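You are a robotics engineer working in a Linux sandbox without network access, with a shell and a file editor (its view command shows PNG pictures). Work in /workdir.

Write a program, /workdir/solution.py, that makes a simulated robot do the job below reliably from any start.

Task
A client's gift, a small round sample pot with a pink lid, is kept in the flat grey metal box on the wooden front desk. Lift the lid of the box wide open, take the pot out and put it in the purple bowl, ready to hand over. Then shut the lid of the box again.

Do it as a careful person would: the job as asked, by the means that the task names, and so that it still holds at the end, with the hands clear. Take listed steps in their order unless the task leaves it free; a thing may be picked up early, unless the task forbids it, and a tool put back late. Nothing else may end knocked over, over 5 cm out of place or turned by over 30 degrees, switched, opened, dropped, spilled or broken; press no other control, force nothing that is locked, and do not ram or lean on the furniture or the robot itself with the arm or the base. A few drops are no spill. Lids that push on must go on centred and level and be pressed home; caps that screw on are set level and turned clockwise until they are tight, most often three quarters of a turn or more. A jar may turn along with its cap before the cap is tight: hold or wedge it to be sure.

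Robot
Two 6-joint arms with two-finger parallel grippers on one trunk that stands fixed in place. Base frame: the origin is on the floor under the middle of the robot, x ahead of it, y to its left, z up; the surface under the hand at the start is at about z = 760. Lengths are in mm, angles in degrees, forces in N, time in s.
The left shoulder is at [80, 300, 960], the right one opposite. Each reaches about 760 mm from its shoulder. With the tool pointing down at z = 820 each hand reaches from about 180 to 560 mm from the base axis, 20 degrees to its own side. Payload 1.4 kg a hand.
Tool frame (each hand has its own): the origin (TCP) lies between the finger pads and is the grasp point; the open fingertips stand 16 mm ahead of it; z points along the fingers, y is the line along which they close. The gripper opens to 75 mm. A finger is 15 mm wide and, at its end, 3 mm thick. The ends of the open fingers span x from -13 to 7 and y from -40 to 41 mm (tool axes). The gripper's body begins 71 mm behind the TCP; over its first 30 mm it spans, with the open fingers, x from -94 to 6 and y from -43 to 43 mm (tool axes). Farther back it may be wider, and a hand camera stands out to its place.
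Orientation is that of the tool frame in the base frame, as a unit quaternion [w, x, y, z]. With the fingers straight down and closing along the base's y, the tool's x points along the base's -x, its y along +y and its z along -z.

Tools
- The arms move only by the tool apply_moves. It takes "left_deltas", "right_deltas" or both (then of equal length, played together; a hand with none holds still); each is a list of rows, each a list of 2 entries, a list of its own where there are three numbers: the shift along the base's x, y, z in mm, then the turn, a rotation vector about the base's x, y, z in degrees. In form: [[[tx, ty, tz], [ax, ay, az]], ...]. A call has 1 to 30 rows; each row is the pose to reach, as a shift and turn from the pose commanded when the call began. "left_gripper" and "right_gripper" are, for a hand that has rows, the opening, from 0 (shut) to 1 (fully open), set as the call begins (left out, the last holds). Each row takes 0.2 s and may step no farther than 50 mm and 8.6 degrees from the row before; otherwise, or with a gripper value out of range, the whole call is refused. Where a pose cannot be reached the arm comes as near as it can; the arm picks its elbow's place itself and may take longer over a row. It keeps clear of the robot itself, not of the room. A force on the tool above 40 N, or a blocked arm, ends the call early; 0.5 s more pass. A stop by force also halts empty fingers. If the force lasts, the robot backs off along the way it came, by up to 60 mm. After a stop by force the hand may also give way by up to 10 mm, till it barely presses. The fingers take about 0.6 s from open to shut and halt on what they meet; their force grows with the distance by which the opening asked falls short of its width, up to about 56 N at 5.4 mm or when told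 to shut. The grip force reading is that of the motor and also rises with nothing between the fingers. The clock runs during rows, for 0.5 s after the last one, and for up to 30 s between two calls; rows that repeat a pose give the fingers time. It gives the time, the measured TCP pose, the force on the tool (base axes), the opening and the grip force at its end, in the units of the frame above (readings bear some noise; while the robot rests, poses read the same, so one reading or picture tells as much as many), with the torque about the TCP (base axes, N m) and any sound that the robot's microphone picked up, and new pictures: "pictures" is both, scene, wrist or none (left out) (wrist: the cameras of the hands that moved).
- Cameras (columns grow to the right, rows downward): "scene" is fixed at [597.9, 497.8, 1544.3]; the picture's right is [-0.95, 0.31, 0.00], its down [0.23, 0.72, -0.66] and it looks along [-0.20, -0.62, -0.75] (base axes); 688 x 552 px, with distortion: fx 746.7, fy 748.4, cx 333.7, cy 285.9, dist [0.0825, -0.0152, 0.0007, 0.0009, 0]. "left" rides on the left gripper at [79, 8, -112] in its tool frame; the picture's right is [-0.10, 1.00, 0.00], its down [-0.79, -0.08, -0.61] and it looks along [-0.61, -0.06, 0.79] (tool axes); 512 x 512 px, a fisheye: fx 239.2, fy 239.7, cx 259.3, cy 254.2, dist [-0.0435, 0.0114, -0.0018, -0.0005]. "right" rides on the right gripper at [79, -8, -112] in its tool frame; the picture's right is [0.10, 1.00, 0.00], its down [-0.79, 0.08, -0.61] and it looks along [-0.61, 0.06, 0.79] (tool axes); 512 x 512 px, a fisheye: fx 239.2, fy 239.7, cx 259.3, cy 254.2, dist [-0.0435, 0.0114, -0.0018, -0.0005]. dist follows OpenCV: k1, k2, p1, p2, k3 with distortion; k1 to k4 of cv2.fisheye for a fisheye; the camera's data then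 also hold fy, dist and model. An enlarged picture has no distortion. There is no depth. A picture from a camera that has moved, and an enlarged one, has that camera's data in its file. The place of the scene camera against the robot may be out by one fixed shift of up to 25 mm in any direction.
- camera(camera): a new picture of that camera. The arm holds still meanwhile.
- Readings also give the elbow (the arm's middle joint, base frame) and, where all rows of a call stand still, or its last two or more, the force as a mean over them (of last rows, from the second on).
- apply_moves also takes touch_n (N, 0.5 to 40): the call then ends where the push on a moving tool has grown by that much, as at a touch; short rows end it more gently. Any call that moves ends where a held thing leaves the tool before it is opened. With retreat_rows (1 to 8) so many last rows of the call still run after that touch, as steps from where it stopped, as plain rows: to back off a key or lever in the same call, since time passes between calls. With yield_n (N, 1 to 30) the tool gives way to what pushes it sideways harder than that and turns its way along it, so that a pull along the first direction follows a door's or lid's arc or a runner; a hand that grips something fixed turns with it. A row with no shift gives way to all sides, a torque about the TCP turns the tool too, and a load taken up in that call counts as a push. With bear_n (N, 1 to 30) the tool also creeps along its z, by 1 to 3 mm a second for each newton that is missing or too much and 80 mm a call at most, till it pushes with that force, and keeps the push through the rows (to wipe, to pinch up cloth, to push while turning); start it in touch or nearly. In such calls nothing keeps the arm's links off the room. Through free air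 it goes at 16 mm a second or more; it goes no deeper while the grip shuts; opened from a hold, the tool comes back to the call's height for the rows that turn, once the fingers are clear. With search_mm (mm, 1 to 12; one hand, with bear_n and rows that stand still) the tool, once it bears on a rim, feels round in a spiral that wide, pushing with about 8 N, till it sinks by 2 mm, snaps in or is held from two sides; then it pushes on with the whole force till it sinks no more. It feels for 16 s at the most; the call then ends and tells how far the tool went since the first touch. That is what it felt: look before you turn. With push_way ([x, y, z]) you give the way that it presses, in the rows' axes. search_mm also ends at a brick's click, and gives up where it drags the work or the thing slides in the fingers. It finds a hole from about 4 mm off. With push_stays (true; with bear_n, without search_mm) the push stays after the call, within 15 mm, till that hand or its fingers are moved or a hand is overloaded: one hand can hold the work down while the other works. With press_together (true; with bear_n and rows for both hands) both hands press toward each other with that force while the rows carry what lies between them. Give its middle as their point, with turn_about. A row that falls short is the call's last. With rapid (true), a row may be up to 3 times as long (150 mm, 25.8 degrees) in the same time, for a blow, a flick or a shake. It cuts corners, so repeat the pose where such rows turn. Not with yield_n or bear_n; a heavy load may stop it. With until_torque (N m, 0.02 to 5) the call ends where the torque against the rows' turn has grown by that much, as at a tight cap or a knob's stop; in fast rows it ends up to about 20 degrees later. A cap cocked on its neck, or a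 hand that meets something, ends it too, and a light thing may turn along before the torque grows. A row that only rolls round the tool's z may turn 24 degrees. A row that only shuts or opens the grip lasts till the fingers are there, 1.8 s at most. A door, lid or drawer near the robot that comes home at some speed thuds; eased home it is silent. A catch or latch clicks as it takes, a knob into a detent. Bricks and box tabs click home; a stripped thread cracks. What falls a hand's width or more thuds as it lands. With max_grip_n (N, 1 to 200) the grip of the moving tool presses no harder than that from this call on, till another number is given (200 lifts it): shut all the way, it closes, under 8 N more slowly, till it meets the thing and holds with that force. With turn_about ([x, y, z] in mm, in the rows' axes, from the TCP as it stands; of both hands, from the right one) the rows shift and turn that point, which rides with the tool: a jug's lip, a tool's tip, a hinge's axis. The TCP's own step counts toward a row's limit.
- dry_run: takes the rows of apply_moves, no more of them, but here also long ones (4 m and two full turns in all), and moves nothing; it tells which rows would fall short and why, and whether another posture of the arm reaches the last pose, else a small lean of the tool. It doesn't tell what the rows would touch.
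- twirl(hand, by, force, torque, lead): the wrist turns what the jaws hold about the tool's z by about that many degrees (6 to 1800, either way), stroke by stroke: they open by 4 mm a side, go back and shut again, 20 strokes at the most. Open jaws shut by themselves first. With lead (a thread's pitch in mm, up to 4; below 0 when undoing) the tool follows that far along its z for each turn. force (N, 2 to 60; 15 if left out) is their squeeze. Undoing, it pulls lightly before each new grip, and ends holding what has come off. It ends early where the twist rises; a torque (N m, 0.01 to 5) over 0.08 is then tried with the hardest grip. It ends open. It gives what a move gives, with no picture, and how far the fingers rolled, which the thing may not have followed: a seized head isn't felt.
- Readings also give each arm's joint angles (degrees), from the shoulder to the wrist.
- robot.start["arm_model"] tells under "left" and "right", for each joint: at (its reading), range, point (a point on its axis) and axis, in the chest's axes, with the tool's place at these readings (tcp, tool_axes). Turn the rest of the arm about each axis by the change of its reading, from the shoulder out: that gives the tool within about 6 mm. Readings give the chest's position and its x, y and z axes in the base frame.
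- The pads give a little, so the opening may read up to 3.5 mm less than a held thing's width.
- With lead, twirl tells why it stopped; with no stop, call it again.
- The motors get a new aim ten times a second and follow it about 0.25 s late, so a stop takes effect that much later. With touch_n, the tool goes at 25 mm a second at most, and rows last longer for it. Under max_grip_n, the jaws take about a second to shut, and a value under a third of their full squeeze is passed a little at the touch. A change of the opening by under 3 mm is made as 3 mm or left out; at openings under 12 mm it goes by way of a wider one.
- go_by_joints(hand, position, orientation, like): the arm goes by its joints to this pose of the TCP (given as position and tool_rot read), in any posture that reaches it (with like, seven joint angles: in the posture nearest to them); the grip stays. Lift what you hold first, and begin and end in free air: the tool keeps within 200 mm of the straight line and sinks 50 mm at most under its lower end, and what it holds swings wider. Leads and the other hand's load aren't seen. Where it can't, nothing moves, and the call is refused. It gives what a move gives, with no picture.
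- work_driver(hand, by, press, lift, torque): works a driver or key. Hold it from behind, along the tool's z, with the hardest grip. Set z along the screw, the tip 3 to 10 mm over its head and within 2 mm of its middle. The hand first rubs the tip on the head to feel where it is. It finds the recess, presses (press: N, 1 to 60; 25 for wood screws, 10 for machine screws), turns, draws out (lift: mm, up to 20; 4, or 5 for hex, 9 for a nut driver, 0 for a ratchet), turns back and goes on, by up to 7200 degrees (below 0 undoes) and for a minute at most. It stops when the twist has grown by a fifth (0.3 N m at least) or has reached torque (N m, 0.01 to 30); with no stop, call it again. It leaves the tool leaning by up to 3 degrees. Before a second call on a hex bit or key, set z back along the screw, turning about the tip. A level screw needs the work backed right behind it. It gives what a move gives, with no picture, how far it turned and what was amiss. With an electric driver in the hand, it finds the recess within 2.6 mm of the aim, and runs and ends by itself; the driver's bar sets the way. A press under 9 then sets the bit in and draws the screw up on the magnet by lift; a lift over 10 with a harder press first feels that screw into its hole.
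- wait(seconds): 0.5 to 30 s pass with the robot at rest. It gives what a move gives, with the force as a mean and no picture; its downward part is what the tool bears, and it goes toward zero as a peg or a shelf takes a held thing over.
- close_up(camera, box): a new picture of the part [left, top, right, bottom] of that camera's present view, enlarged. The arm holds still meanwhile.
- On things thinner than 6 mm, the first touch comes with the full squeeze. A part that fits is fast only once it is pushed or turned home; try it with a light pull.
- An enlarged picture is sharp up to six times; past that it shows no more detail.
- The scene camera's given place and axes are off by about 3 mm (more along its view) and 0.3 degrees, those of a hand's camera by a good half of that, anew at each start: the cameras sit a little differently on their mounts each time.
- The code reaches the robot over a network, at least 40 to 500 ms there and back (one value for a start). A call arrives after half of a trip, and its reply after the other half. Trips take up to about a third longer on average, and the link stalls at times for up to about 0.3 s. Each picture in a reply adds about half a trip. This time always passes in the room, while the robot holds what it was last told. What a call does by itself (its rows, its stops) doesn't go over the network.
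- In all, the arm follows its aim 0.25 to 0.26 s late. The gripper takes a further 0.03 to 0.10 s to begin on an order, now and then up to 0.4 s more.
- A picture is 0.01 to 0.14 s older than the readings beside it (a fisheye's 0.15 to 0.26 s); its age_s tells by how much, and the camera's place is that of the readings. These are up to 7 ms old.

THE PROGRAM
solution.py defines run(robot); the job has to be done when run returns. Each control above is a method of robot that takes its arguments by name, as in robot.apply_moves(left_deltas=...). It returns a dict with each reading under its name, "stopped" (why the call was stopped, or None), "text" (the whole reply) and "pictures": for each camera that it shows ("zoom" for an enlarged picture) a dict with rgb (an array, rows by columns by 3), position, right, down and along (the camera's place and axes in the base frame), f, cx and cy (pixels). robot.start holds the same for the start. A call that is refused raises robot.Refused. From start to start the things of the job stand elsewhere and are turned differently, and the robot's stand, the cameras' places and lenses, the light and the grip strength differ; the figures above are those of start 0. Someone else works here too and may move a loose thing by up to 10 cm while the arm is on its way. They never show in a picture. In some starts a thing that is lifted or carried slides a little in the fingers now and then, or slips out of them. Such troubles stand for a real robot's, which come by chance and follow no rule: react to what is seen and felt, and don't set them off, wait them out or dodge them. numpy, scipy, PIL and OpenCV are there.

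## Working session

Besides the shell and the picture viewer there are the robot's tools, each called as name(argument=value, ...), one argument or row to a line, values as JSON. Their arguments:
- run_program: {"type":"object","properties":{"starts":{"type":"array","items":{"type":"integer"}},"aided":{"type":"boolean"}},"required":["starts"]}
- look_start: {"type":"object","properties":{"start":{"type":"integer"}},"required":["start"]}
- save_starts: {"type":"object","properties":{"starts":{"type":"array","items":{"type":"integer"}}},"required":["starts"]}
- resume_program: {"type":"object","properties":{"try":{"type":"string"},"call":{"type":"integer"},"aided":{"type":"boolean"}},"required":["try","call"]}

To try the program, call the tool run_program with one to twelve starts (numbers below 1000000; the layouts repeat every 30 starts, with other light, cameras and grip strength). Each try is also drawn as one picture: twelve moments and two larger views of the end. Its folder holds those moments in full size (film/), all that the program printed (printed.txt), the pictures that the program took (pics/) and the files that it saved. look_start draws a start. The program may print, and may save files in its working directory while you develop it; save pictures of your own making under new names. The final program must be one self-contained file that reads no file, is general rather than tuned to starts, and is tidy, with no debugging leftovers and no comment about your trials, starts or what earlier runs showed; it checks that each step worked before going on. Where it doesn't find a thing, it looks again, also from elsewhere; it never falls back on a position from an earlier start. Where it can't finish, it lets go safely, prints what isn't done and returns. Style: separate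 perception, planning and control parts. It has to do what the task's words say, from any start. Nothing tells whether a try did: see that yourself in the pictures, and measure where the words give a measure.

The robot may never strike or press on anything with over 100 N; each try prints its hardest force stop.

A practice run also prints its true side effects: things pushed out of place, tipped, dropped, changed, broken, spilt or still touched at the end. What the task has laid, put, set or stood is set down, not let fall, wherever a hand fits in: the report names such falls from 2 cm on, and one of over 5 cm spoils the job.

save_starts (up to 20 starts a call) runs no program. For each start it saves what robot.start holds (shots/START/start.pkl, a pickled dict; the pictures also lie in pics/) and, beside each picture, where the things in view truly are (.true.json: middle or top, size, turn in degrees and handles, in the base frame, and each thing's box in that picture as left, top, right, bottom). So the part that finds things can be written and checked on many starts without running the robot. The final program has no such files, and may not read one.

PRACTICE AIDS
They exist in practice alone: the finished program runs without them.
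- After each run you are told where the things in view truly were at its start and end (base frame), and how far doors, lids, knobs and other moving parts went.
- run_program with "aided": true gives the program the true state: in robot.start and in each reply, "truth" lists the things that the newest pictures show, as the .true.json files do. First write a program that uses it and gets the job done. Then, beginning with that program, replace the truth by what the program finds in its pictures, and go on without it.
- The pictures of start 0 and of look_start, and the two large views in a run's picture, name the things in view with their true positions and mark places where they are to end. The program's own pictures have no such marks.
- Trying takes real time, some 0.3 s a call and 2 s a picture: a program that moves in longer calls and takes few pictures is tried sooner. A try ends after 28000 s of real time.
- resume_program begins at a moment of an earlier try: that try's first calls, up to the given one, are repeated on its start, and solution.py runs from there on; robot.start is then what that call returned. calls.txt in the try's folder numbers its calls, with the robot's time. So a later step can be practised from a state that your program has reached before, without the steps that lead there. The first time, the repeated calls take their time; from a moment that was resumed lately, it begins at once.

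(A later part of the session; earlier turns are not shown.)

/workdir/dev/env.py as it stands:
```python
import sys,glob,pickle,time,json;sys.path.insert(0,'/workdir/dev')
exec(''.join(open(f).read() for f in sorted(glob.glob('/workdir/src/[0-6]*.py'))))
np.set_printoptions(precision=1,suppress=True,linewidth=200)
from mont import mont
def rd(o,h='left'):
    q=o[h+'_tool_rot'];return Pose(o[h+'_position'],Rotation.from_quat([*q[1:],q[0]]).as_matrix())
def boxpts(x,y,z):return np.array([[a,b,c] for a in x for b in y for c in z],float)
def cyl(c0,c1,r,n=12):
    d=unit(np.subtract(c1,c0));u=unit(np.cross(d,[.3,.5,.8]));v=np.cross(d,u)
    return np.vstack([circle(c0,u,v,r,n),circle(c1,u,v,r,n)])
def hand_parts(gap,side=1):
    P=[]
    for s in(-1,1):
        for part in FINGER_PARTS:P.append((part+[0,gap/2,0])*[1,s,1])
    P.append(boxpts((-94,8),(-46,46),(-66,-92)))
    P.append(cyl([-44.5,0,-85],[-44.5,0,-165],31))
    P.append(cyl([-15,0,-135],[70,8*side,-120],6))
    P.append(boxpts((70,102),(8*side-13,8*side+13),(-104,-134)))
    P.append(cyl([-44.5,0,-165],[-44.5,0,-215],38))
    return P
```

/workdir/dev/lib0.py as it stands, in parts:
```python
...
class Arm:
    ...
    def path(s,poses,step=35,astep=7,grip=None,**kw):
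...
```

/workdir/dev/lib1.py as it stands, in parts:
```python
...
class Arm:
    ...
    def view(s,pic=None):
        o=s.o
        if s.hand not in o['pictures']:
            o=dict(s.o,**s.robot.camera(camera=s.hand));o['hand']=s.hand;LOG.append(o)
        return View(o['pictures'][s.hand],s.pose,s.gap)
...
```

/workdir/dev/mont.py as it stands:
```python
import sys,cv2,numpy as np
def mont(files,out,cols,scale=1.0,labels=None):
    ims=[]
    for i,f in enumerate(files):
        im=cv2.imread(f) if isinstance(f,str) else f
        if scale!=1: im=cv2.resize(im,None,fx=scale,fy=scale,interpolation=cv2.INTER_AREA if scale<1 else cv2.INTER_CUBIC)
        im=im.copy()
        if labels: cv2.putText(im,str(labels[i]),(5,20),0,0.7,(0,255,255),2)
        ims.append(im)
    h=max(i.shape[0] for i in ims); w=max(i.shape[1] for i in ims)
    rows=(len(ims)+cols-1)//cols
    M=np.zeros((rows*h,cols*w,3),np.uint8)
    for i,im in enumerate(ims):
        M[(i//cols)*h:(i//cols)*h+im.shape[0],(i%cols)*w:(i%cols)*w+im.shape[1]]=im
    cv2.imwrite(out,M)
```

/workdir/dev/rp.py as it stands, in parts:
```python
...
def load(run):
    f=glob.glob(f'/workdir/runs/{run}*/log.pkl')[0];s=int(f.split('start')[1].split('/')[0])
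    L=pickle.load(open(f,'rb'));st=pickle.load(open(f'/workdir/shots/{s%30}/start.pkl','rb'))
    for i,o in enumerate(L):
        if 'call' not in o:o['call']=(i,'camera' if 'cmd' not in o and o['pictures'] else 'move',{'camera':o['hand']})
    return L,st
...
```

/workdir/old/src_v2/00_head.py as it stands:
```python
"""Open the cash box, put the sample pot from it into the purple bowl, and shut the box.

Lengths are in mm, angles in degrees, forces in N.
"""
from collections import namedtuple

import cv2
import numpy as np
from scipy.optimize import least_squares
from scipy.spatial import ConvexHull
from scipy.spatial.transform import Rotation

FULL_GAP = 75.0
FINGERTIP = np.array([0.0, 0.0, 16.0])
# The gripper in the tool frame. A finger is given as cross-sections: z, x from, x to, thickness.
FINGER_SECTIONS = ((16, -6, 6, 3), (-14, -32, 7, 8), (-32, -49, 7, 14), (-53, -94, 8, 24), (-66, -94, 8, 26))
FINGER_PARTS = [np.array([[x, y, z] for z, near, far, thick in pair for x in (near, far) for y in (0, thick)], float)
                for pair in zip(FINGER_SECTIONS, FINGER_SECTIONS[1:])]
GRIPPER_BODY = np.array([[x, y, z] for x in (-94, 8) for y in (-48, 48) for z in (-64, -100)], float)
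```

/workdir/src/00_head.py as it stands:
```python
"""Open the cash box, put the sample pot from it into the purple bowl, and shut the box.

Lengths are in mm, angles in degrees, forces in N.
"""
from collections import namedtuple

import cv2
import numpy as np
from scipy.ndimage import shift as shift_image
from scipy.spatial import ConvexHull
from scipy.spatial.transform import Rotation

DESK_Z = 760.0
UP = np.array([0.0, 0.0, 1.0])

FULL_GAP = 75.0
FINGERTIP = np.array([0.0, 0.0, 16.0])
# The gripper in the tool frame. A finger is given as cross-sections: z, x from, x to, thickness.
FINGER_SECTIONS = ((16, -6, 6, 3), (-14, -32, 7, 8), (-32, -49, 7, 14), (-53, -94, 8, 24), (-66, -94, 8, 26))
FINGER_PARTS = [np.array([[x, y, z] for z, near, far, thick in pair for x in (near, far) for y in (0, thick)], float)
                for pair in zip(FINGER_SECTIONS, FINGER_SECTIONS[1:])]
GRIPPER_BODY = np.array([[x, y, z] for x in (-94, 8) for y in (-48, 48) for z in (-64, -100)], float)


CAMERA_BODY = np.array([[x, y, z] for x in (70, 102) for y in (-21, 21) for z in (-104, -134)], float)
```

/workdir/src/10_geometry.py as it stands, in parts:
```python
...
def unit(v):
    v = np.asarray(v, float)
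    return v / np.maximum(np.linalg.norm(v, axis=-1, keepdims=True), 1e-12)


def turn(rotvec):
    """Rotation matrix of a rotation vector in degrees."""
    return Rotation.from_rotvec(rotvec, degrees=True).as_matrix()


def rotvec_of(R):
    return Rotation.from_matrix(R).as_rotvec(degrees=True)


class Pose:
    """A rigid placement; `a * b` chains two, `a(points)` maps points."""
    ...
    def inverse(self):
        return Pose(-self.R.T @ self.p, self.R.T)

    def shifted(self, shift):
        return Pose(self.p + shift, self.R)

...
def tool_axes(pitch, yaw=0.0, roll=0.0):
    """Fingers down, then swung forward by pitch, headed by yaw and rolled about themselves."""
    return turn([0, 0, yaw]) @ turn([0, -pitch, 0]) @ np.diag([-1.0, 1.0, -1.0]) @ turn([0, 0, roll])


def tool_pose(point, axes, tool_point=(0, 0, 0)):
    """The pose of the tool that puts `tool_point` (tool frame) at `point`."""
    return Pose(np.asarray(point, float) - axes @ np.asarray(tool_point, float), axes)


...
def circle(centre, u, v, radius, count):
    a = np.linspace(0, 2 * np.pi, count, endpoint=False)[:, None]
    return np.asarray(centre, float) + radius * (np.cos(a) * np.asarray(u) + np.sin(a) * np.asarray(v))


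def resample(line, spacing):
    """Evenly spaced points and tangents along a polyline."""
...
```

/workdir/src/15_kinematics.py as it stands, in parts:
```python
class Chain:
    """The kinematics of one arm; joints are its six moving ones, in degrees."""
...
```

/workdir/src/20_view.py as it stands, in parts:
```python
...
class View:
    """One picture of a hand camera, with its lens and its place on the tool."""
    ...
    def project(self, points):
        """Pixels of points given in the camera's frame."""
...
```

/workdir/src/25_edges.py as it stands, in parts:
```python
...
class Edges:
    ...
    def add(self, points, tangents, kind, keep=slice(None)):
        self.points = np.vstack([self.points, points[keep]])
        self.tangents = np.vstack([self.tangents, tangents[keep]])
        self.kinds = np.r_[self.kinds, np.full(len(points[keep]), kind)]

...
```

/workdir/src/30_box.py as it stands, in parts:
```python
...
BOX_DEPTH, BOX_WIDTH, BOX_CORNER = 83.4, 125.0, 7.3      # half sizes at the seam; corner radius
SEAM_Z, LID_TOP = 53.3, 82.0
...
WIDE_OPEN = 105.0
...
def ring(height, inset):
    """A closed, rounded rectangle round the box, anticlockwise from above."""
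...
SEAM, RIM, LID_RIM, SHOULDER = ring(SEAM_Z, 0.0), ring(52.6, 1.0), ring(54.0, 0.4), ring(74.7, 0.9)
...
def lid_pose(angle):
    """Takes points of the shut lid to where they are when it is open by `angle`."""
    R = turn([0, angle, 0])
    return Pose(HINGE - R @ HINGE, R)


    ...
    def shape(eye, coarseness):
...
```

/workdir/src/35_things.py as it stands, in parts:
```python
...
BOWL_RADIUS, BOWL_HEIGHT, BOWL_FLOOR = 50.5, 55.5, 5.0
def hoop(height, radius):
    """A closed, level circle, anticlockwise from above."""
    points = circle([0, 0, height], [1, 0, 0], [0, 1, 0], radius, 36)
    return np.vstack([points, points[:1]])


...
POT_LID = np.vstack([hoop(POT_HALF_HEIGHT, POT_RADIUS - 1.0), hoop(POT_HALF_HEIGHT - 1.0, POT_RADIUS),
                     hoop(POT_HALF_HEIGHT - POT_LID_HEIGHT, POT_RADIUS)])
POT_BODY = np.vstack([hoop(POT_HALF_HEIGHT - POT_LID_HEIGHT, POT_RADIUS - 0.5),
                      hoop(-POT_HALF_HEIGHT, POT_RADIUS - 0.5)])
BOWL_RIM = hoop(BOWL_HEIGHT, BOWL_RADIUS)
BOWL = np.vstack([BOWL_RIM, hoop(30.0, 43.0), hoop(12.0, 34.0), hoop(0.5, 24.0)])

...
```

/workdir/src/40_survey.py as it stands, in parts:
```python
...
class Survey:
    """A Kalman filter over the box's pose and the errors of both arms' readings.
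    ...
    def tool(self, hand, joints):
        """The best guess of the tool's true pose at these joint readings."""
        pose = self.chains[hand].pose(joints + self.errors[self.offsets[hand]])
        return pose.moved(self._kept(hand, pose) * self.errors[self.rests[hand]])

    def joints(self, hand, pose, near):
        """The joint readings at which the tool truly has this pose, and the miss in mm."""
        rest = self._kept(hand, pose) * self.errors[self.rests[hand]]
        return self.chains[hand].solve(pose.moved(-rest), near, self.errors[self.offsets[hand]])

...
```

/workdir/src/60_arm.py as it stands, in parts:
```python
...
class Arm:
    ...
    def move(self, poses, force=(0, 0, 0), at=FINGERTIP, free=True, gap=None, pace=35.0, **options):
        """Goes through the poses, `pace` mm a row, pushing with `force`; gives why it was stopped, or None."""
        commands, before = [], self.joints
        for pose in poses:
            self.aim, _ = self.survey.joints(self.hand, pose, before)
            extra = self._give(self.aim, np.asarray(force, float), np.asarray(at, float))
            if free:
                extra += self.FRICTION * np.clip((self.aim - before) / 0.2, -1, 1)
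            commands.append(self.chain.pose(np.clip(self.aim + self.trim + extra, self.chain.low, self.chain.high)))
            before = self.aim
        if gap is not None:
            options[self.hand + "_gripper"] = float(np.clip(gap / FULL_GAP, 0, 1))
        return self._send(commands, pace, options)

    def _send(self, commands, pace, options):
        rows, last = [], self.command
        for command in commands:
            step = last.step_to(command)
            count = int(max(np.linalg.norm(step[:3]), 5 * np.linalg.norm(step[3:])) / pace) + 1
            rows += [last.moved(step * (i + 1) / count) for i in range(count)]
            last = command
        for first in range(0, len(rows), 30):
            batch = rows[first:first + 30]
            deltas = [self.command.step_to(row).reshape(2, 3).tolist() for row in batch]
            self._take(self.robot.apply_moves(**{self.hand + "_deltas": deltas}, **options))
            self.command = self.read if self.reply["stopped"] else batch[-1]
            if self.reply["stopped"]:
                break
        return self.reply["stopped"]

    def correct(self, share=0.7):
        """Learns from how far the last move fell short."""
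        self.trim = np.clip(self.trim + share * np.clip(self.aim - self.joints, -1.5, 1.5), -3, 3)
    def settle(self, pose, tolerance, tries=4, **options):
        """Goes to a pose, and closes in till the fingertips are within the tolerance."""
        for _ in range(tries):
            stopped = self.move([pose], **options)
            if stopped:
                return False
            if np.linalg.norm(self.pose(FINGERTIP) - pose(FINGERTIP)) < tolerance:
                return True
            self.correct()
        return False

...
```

```bash
cd /workdir && mkdir -p old/v3 && cp src/* old/v3/ && python3 - <<'E'
import re
p='src/00_head.py';s=open(p).read()
s=s.replace('''float)


CAMERA_BODY = np.array([[x, y, z] for x in (70, 102) for y in (-21, 21) for z in (-104, -134)], float)
''','''float)
CAMERA_BODY = np.array([[x, y, z] for x in (70, 102) for y in (-21, 21) for z in (-104, -134)], float)
WRIST = np.array([[x, y, z] for x in (-80, -10) for y in (-35, 35) for z in (-100, -215)], float)


class Trouble(Exception):
    """A step didn't turn out as it should."""


''')
open(p,'w').write(s)
p='src/60_arm.py';s=open(p).read()
s=s.replace('''pushing with `force`; gives why it was stopped, or None."""''','''pushing with `force`.

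        Gives False if it ended early because the grip gave way."""''')
s=s.replace('''            if self.reply["stopped"]:
                break
        return self.reply["stopped"]
''','''            if self.reply["stopped"]:
                if "held thing" in self.reply["stopped"]:
                    return False
                raise Trouble(self.reply["stopped"])
        return True
''')
s=s.replace('''            stopped = self.move([pose], **options)
            if stopped:
                return False
''','''            if not self.move([pose], **options):
                return False
''')
s+='''
    def zoom(self, view, point, radius):
        """An enlarged picture of what lies within `radius` of a point; the arm must not have moved since `view`."""
        seen = (self.pose * view.mount).inverse()(point)
        half = max(30.0, view.focal[0] * radius / np.linalg.norm(seen))
        middle = np.clip(view.project(seen), half, np.array(view.light.shape[::-1]) - half)
        box = [int(v) for v in np.r_[middle - half, middle + half]]
        picture = self.robot.close_up(camera=self.hand, box=box)["pictures"]["zoom"]
        return View(picture, self.read, self.gap, shrink=2)
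'''
open(p,'w').write(s)
E
cat > src/50_plans.py <<'E'


# ----------------------------------------------------------------------------
# Planning: the hands at the lid (poses in the box frame)
# ----------------------------------------------------------------------------

TAB = np.array([-87.5, -10.0, 60.5])        # where the left hand works on the lid's front tab
PINCH = np.array([0.0, 0.0, 12.5])          # where the pads meet that tab (tool frame)
NAIL = np.array([0.0, 3.0, 16.0])           # the edge of a shut fingertip (tool frame)
LID_FRONT = np.array([[-92, 57], [-92, 64.5], [-83, 53.5], [-80.5, 53.5], [-81, 76.4], [-76, 80], [-70, 82]])
LID_WEIGHT = 3.3                            # borne at the tab


def pinch_pose(angle):
    """The left fingertips above and below the tab of a lid that is open by `angle`."""
    return tool_pose(lid_pose(angle)(TAB), tool_axes(67, 0, 90), PINCH)


def straddle_pose(angle, depth=22.0, resting_gap=None):
    """The left fingers `depth` over the lid's front wall: centred on it, or with it on the lower finger."""
    pitch = np.interp(angle, [0, 20, 45, 60, 105], [67, 68, 72, 72, 58])
    axes, slant = tool_axes(pitch, 0, 90), np.radians(angle - 90 + pitch)
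    across = (LID_FRONT - TAB[[0, 2]]) @ [-np.sin(slant), np.cos(slant)]
    middle = (across.min() + across.max()) / 2 if resting_gap is None else across.min() + resting_gap / 2
    upward = axes[:, 1] * np.sign(axes[2, 1])
    return Pose(lid_pose(angle)(TAB) + middle * upward + (depth - FINGERTIP[2]) * axes[:, 2], axes)


def lid_load(angle):
    """The force that holds the lid at `angle`."""
    return lid_pose(angle).R @ [0, 0, LID_WEIGHT * np.cos(np.radians(angle + 12))]


def side_pose(y, z):
    """The shut right fingers pointing at the box's right side, their edge at y and z."""
    return tool_pose([-60, y, z], tool_axes(42, 90, 90), NAIL)


def press_pose(z):
    """The shut left fingers over the front of the shut lid, their tips at height z."""
    return tool_pose([-62, 0, z], tool_axes(30, 0, 0), FINGERTIP)


# ----------------------------------------------------------------------------
# Planning: the hand at the pot (poses in the base frame)
# ----------------------------------------------------------------------------

POT_GRASP = np.array([0.0, 0.0, 9.0])       # where the pot's axis passes between the pads (tool frame)
POT = np.vstack([POT_LID, POT_BODY])
REACH_GAP, RELEASE_GAP = 52.0, 43.0


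def in_box(box, point):
    return bool(np.all(np.abs(box.inverse()(point)[:2]) < [BOX_DEPTH, BOX_WIDTH]))


def in_bowl(bowl, point):
    return np.linalg.norm((point - bowl.p)[:2]) < BOWL_RADIUS - 10 and point[2] - bowl.p[2] < BOWL_HEIGHT


def box_points(box, pot):
    """Points on the open box, and on whatever it may hold round the pot."""
    swing = lid_pose(WIDE_OPEN)
    lines = [ring(z, 0.0) for z in (15, 35, SEAM_Z)] + [swing(LID_RIM), swing(SHOULDER)]
    floor = np.mgrid[-80:81:10, -120:121:10, 0:1].reshape(3, -1).T.astype(float)
    walls = np.vstack([resample(line, 4.0)[0] for line in lines] + [swing(floor + [0, 0, LID_TOP])])
    contents = box(floor)
    away = np.linalg.norm(contents[:, :2] - pot.p[:2], axis=1)
    contents[:, 2] = np.minimum(pot.p[2] + away - 35, DESK_Z + LID_TOP - 5)
    return np.vstack([box(walls), contents[away > 42]])


def bowl_points(bowl):
    return bowl(np.vstack([resample(hoop(z, radius), 4.0)[0] for z, radius in BOWL_PROFILE]))


class Hand:
    """The room that the hand takes up at one opening."""

    def __init__(self, gap):
        fingers = [(part + [0, gap / 2, 0]) * [1, side, 1] for side in (-1, 1) for part in FINGER_PARTS]
        solids = fingers + [GRIPPER_BODY, CAMERA_BODY, WRIST]
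        self.corners = np.vstack(solids)
        self.faces = [ConvexHull(solid).equations for solid in solids]

    def clearance(self, tool, obstacles):
        """About how near the hand comes to the desk and to the points."""
        near = tool.inverse()(obstacles)
        return min(tool(self.corners)[:, 2].min() - DESK_Z + 5,
                   *((near @ faces[:, :3].T + faces[:, 3]).max(axis=1).min() for faces in self.faces))


def way_out(tool):
    """The direction, as near to up as may be, in which the fingers pass along a thing between them."""
    return unit(UP - tool.R[:, 1] * tool.R[2, 1])


def cheapest(choices, hand, obstacles, reaches):
    """Of (cost, pose) pairs the pose of least cost, counting tight places, that the arm reaches; or None."""
    rated = []
    for cost, pose in choices:
        clearance = hand.clearance(pose, obstacles)
        if clearance > 0:
            rated.append((cost + 3.0 * max(0.0, 10.0 - clearance), pose))
    for _, pose in sorted(rated, key=lambda r: r[0]):
        if reaches(pose) and reaches(pose.shifted(70 * way_out(pose))):
            return pose
    return None


def heading_to(point):
    """The direction in which the right arm points when its hand is over this point."""
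    return np.degrees(np.arctan2(point[1] + 300, point[0] - 80))


def plan_grasp(pot, obstacles, reaches):
    """A pose at which the right hand's pads close on the round side of the pot, or None."""
    axis, choices = pot.R[:, 2], []
    point = pot.p + 5.0 * axis[2] * axis
    easy = tool_axes(15, heading_to(pot.p))
    for closing in circle([0, 0, 0], pot.R[:, 0], pot.R[:, 1], 1.0, 36):
        for lean in range(-180, 180, 6):
            along = turn(lean * closing) @ -axis
            axes = np.array([np.cross(closing, along), closing, along]).T
            strain = np.linalg.norm(rotvec_of(axes @ easy.T))
            if along[2] < -0.5 and abs(closing[2]) < 0.5 and strain < 110:
                choices.append((0.6 * abs(lean) + 0.4 * strain, tool_pose(point, axes, POT_GRASP)))
    return cheapest(choices, Hand(REACH_GAP), obstacles, reaches)


def plan_release(held, spot, obstacles, reaches):
    """A pose that sets the pot, which lies at `held` in the tool frame, down on a spot, or None."""
    choices = []
    for pitch in range(-20, 50, 4):
        for swing in range(-45, 46, 15):
            axes = tool_axes(pitch, heading_to(spot) + swing)
            tilt = np.degrees(np.arccos(np.clip((axes @ held.R)[2, 2], -1, 1)))
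            drop = (POT @ (axes @ held.R).T)[:, 2].min()
            cost = min(tilt, 40 + abs(tilt - 90), 220 - tilt) + 0.1 * abs(swing)
            choices.append((cost, tool_pose(spot - drop * UP, axes, held.p)))
    return cheapest(choices, Hand(RELEASE_GAP), obstacles, reaches)
E
python3 - <<'E'
p='/workdir/src/35_things.py';s=open(p).read()
s=s.replace('''BOWL_RIM = hoop(BOWL_HEIGHT, BOWL_RADIUS)
BOWL = np.vstack([BOWL_RIM, hoop(30.0, 43.0), hoop(12.0, 34.0), hoop(0.5, 24.0)])''','''BOWL_PROFILE = ((BOWL_HEIGHT, BOWL_RADIUS), (43.0, 47.0), (30.0, 43.0), (12.0, 34.0), (0.5, 24.0))
BOWL_RIM = hoop(BOWL_HEIGHT, BOWL_RADIUS)
BOWL = np.vstack([hoop(*level) for level in BOWL_PROFILE])''')
open(p,'w').write(s)
E
cat > dev/q.py <<'E'
from env import *
st=pickle.load(open('/workdir/shots/0/start.pkl','rb'))
S=Survey({h:Chain(st,h) for h in('left','right')});c=S.chains['right']
def reaches(p,m=3):
    j,miss=S.joints('right',p,np.array([20,40,80,0,90,0.]));return miss<1 and np.all(j>c.low+m) and np.all(j<c.high-m)
def desc(P):
    d=P.R[:,2];return 'pitch %.0f head %.0f ytilt %.0f'%(np.degrees(np.arccos(-d[2])),np.degrees(np.arctan2(d[1],d[0])),np.degrees(np.arcsin(P.R[2,1])))
for cx in(480,530,580):
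  for cy in (71,171):
    box=Pose([cx,cy,760]);a=unit([-.11,.22,.97]);pot=Pose(box([-20,22,45]),turn(np.degrees(np.cross(UP,a))))
    bowl=Pose([cx-50,cy-270,760]);ob=np.vstack([box_points(box,pot),bowl_points(bowl)]);t=time.time()
    g=plan_grasp(pot,ob,reaches);t=time.time()-t
    if g is None:print(cx,cy,None);continue
    held=g.inverse()*pot;t1=time.time()
    r=plan_release(held,bowl([0,0,7]),ob,reaches);t1=time.time()-t1
    print(cx,cy,desc(g),'lean %.0f'%np.degrees(np.arccos(-g.R[:,2]@a)),'cl %.0f'%Hand(52).clearance(g,ob),'t %.1f'%t,'|',desc(r),'tilt %.0f'%np.degrees(np.arccos((r*held).R[2,2])),'cl %.0f'%Hand(43).clearance(r,ob),'%.1f'%t1)
E
python3 dev/q.py
```

```text
480 71 pitch 25 head 34 ytilt -12 lean 30 cl 8 t 0.8 | pitch 20 head 16 ytilt 0 tilt 10 cl 8 0.2
480 171 pitch 44 head 37 ytilt -13 lean 48 cl 2 t 2.7 | pitch 24 head 30 ytilt 0 tilt 24 cl 8 0.2
530 71 pitch 28 head 51 ytilt -10 lean 36 cl 8 t 1.4 | pitch 24 head 14 ytilt 0 tilt 12 cl 7 0.2
530 171 None
580 71 pitch 38 head 34 ytilt -13 lean 42 cl 2 t 2.6 | pitch 24 head 13 ytilt 0 tilt 18 cl 7 0.2
580 171 None
```

```bash
cd /workdir && cat > dev/q.py <<'E'
from env import *
import json
st=pickle.load(open('/workdir/shots/0/start.pkl','rb'))
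S=Survey({h:Chain(st,h) for h in('left','right')})
def reaches(p,h='right',m=3):
    c=S.chains[h];j,miss=S.joints(h,p,np.array([20 if h=='right' else -20,40,80,0,90,0.]));return miss<1 and np.all(j>c.low+m) and np.all(j<c.high-m)
def minpitch(p,h,up=0):
    hd=np.degrees(np.arctan2(p[1]+(300 if h=='right' else -300),p[0]-80))
    for pitch in range(-10,80,2):
        if reaches(tool_pose(np.add(p,[0,0,up]),tool_axes(pitch,hd),POT_GRASP),h):return pitch
for s in range(20):
    T={}
    for f in glob.glob(f'/workdir/shots/{s}/**/*.true.json',recursive=True):
        d=json.load(open(f));d=d if isinstance(d,list) else d.get('things',d)
        for t in d:T[t['name']]=t
    pv=np.array(T['cash box lid']['pivot']);b=np.array(T['mask bowl']['centre']);pot=pv+[-106,22,-4];b[2]=782
    st=pickle.load(open(f'/workdir/shots/{s}/start.pkl','rb'));S=Survey({h:Chain(st,h) for h in('left','right')})
    print(s,pot,b[:2],'R pot',minpitch(pot,'right'),minpitch(pot,'right',70),'R bowl',minpitch(b,'right'),minpitch(b,'right',90),'| L pot',minpitch(pot,'left'),minpitch(pot,'left',70),'L bowl',minpitch(b,'left'),minpitch(b,'left',90), st['chest position'])
E
python3 dev/q.py
```

```text
0 [560. 143. 810.] [ 464. -100.] R pot 44 46 R bowl -8 0 | L pot 10 14 L bowl 20 24 [-0.1, -0.1, 960.1]
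1 [510. 143. 810.] [447. -90.] R pot 34 38 R bowl -10 -2 | L pot 0 4 L bowl 14 20 [-0.0, -0.1, 960.2]
2 [460. 143. 810.] [ 406. -194.] R pot 26 30 R bowl -10 -10 | L pot -10 -4 L bowl 26 32 [0.1, -0.0, 959.9]
3 [510. 143. 810.] [ 471. -179.] R pot 34 38 R bowl -10 -4 | L pot 0 4 L bowl 34 38 [0.1, 0.0, 960.1]
4 [510. 143. 810.] [467. -97.] R pot 34 38 R bowl -6 0 | L pot 0 4 L bowl 20 24 [-0.1, -0.1, 960.1]
5 [510.  93. 810.] [ 422. -177.] R pot 26 30 R bowl -10 -10 | L pot 4 8 L bowl 26 30 [0.2, -0.1, 960.2]
6 [510. 143. 810.] [ 451. -134.] R pot 34 38 R bowl -10 -4 | L pot 0 4 L bowl 22 28 [0.0, 0.1, 959.9]
7 [560. 143. 810.] [ 495. -171.] R pot 44 46 R bowl -6 0 | L pot 10 14 L bowl 36 40 [-0.1, -0.1, 959.9]
8 [460. 193. 810.] [ 380. -139.] R pot 36 38 R bowl -10 -10 | L pot -10 -6 L bowl 14 18 [-0.1, 0.1, 959.8]
9 [460. 143. 810.] [ 490. -210.] R pot 26 30 R bowl -10 -2 | L pot -10 -4 L bowl 42 46 [0.0, -0.1, 960.1]
10 [560.  93. 810.] [ 556. -183.] R pot 36 38 R bowl 6 10 | L pot 14 18 L bowl 48 52 [0.1, 0.0, 959.9]
11 [560. 143. 810.] [ 542. -210.] R pot 44 46 R bowl 2 6 | L pot 10 14 L bowl 52 54 [0.1, 0.0, 960.0]
12 [510. 143. 810.] [ 462. -107.] R pot 34 38 R bowl -8 -2 | L pot 0 6 L bowl 20 24 [0.0, 0.0, 959.9]
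13 [460. 193. 810.] [382. -56.] R pot 36 38 R bowl -10 -8 | L pot -10 -6 L bowl 0 4 [-0.0, -0.0, 960.1]
14 [510. 143. 810.] [ 542. -114.] R pot 34 38 R bowl 8 12 | L pot 0 6 L bowl 34 38 [-0.1, -0.1, 959.9]
15 [460. 143. 810.] [ 434. -158.] R pot 26 30 R bowl -10 -8 | L pot -10 -4 L bowl 24 28 [-0.1, -0.0, 960.1]
16 [460. 143. 810.] [482. -84.] R pot 26 30 R bowl -2 4 | L pot -10 -4 L bowl 20 24 [0.1, -0.1, 959.9]
17 [460.  93. 810.] [ 473. -229.] R pot 18 22 R bowl -10 -6 | L pot -6 0 L bowl 44 46 [0.2, -0.0, 960.2]
18 [510. 143. 810.] [ 532. -207.] R pot 34 38 R bowl 0 6 | L pot 0 4 L bowl 48 52 [0.0, -0.1, 960.2]
19 [510. 193. 810.] [ 478. -142.] R pot 42 46 R bowl -8 -2 | L pot -4 2 L bowl 28 32 [0.1, 0.1, 960.0]
```

```bash
cd /workdir && ls shots/7 shots/7/* | head -20; python3 - <<'E'
import sys,glob;sys.path.insert(0,'dev')
from mont import *
f=[glob.glob(f'/workdir/shots/{s}/**/*scene.png',recursive=True)[0] for s in (7,11,19,2)]
mont(f,'dev/m1.png',2,1.0,[7,11,19,2])
E
```

```text
shots/7/start.pkl

shots/7:
pics
start.pkl

shots/7/pics:
000_left.json
000_left.png
000_left.true.json
000_right.json
000_right.png
000_right.true.json
000_scene.json
000_scene.png
000_scene.true.json
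```

View /workdir/dev/m1.png

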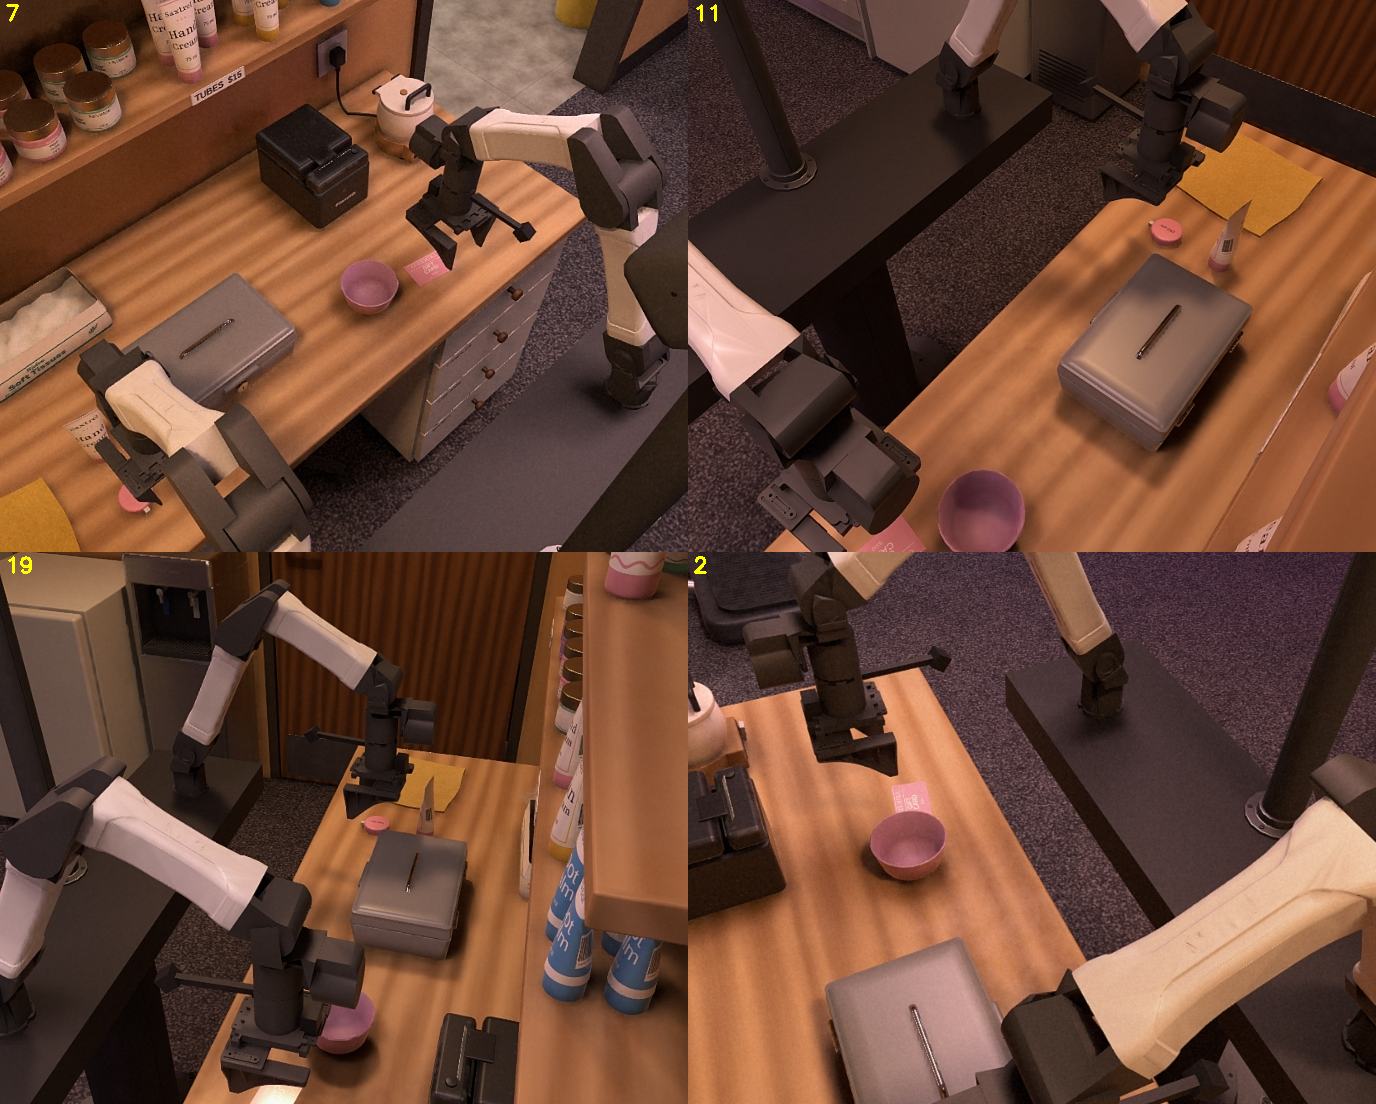

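```bash
cd /workdir && sed -i 's/pot.p\[2\] + away - 35, DESK_Z/pot.p[2] + 0.5 * (away - 40), DESK_Z/' src/50_plans.py && cat > dev/q.py <<'E'
from env import *
st=pickle.load(open('/workdir/shots/0/start.pkl','rb'))
S=Survey({h:Chain(st,h) for h in('left','right')});c=S.chains['right']
def reaches(p,m=3):
    j,miss=S.joints('right',p,np.array([20,40,80,0,90,0.]));return miss<1 and np.all(j>c.low+m) and np.all(j<c.high-m)
def desc(P):
    d=P.R[:,2];return 'pitch %.0f head %.0f ytilt %.0f'%(np.degrees(np.arccos(-d[2])),np.degrees(np.arctan2(d[1],d[0])),np.degrees(np.arcsin(P.R[2,1])))
for cx in(480,530,580):
  for cy in (71,121,171):
    box=Pose([cx,cy,760]);a=unit([-.11,.22,.97]);pot=Pose(box([-20,22,45]),turn(np.degrees(np.cross(UP,a))))
    bowl=Pose([cx-50,cy-270,760]);ob=np.vstack([box_points(box,pot),bowl_points(bowl)]);t=time.time()
    g=plan_grasp(pot,ob,reaches);t=time.time()-t
    if g is None:print(cx,cy,None);continue
    held=g.inverse()*pot;t1=time.time()
    r=plan_release(held,bowl([0,0,7]),ob,reaches);t1=time.time()-t1
    print(cx,cy,desc(g),'lean %.0f'%np.degrees(np.arccos(-g.R[:,2]@a)),'cl %.0f'%Hand(52).clearance(g,ob),'t %.1f'%t,S.joints('right',g,np.array([20,40,80,0,90,0.]))[0],'|',desc(r),'tilt %.0f'%np.degrees(np.arccos((r*held).R[2,2])),'cl %.0f'%Hand(43).clearance(r,ob),'%.1f'%t1)
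print(c.low,c.high)
E
python3 dev/q.py
```

```text
480 71 pitch 25 head 34 ytilt -12 lean 30 cl 11 t 1.2 [ 47.6  59.8  53.2  42.7  95.6 -16.7] | pitch 20 head 16 ytilt 0 tilt 10 cl 8 0.2
480 121 pitch 30 head 40 ytilt -12 lean 36 cl 11 t 1.5 [ 50.6  65.1  44.4  40.6  95.3 -14.5] | pitch 24 head 23 ytilt 0 tilt 12 cl 7 0.2
480 171 pitch 44 head 37 ytilt -13 lean 48 cl 6 t 2.9 [ 54.8  63.4  53.7  20.4 102.3  -5.7] | pitch 24 head 30 ytilt 0 tilt 24 cl 8 0.2
530 71 pitch 30 head 40 ytilt -12 lean 36 cl 11 t 1.6 [ 43.2  64.   46.7  39.1  91.6 -21. ] | pitch 24 head 14 ytilt 0 tilt 12 cl 7 0.2
530 121 pitch 36 head 44 ytilt -12 lean 42 cl 10 t 1.9 [ 46.3  69.9  37.2  37.1  91.3 -18.6] | pitch 20 head 21 ytilt 0 tilt 22 cl 9 0.2
530 171 pitch 50 head 39 ytilt -13 lean 54 cl 6 t 3.5 [50.5 67.5 49.3 14.1 98.5 -9.8] | pitch 24 head 27 ytilt 0 tilt 30 cl 8 0.2
580 71 pitch 38 head 34 ytilt -13 lean 42 cl 8 t 2.4 [ 40.5  68.4  41.3  32.3  94.2 -15.8] | pitch 24 head 13 ytilt 0 tilt 18 cl 7 0.2
580 121 pitch 50 head 39 ytilt -13 lean 54 cl 6 t 3.6 [ 43.4  66.6  51.3  12.6  93.  -14.5] | pitch 24 head 19 ytilt 0 tilt 30 cl 8 0.2
580 171 pitch 55 head 42 ytilt -13 lean 60 cl 4 t 3.9 [ 46.5  74.6  39.2  11.   94.1 -12.9] | pitch 24 head 24 ytilt 0 tilt 36 cl 9 0.2
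[-148.  -88.    2.  -88.    2. -118.] [173. 118. 175.  88. 178. 118.]
```

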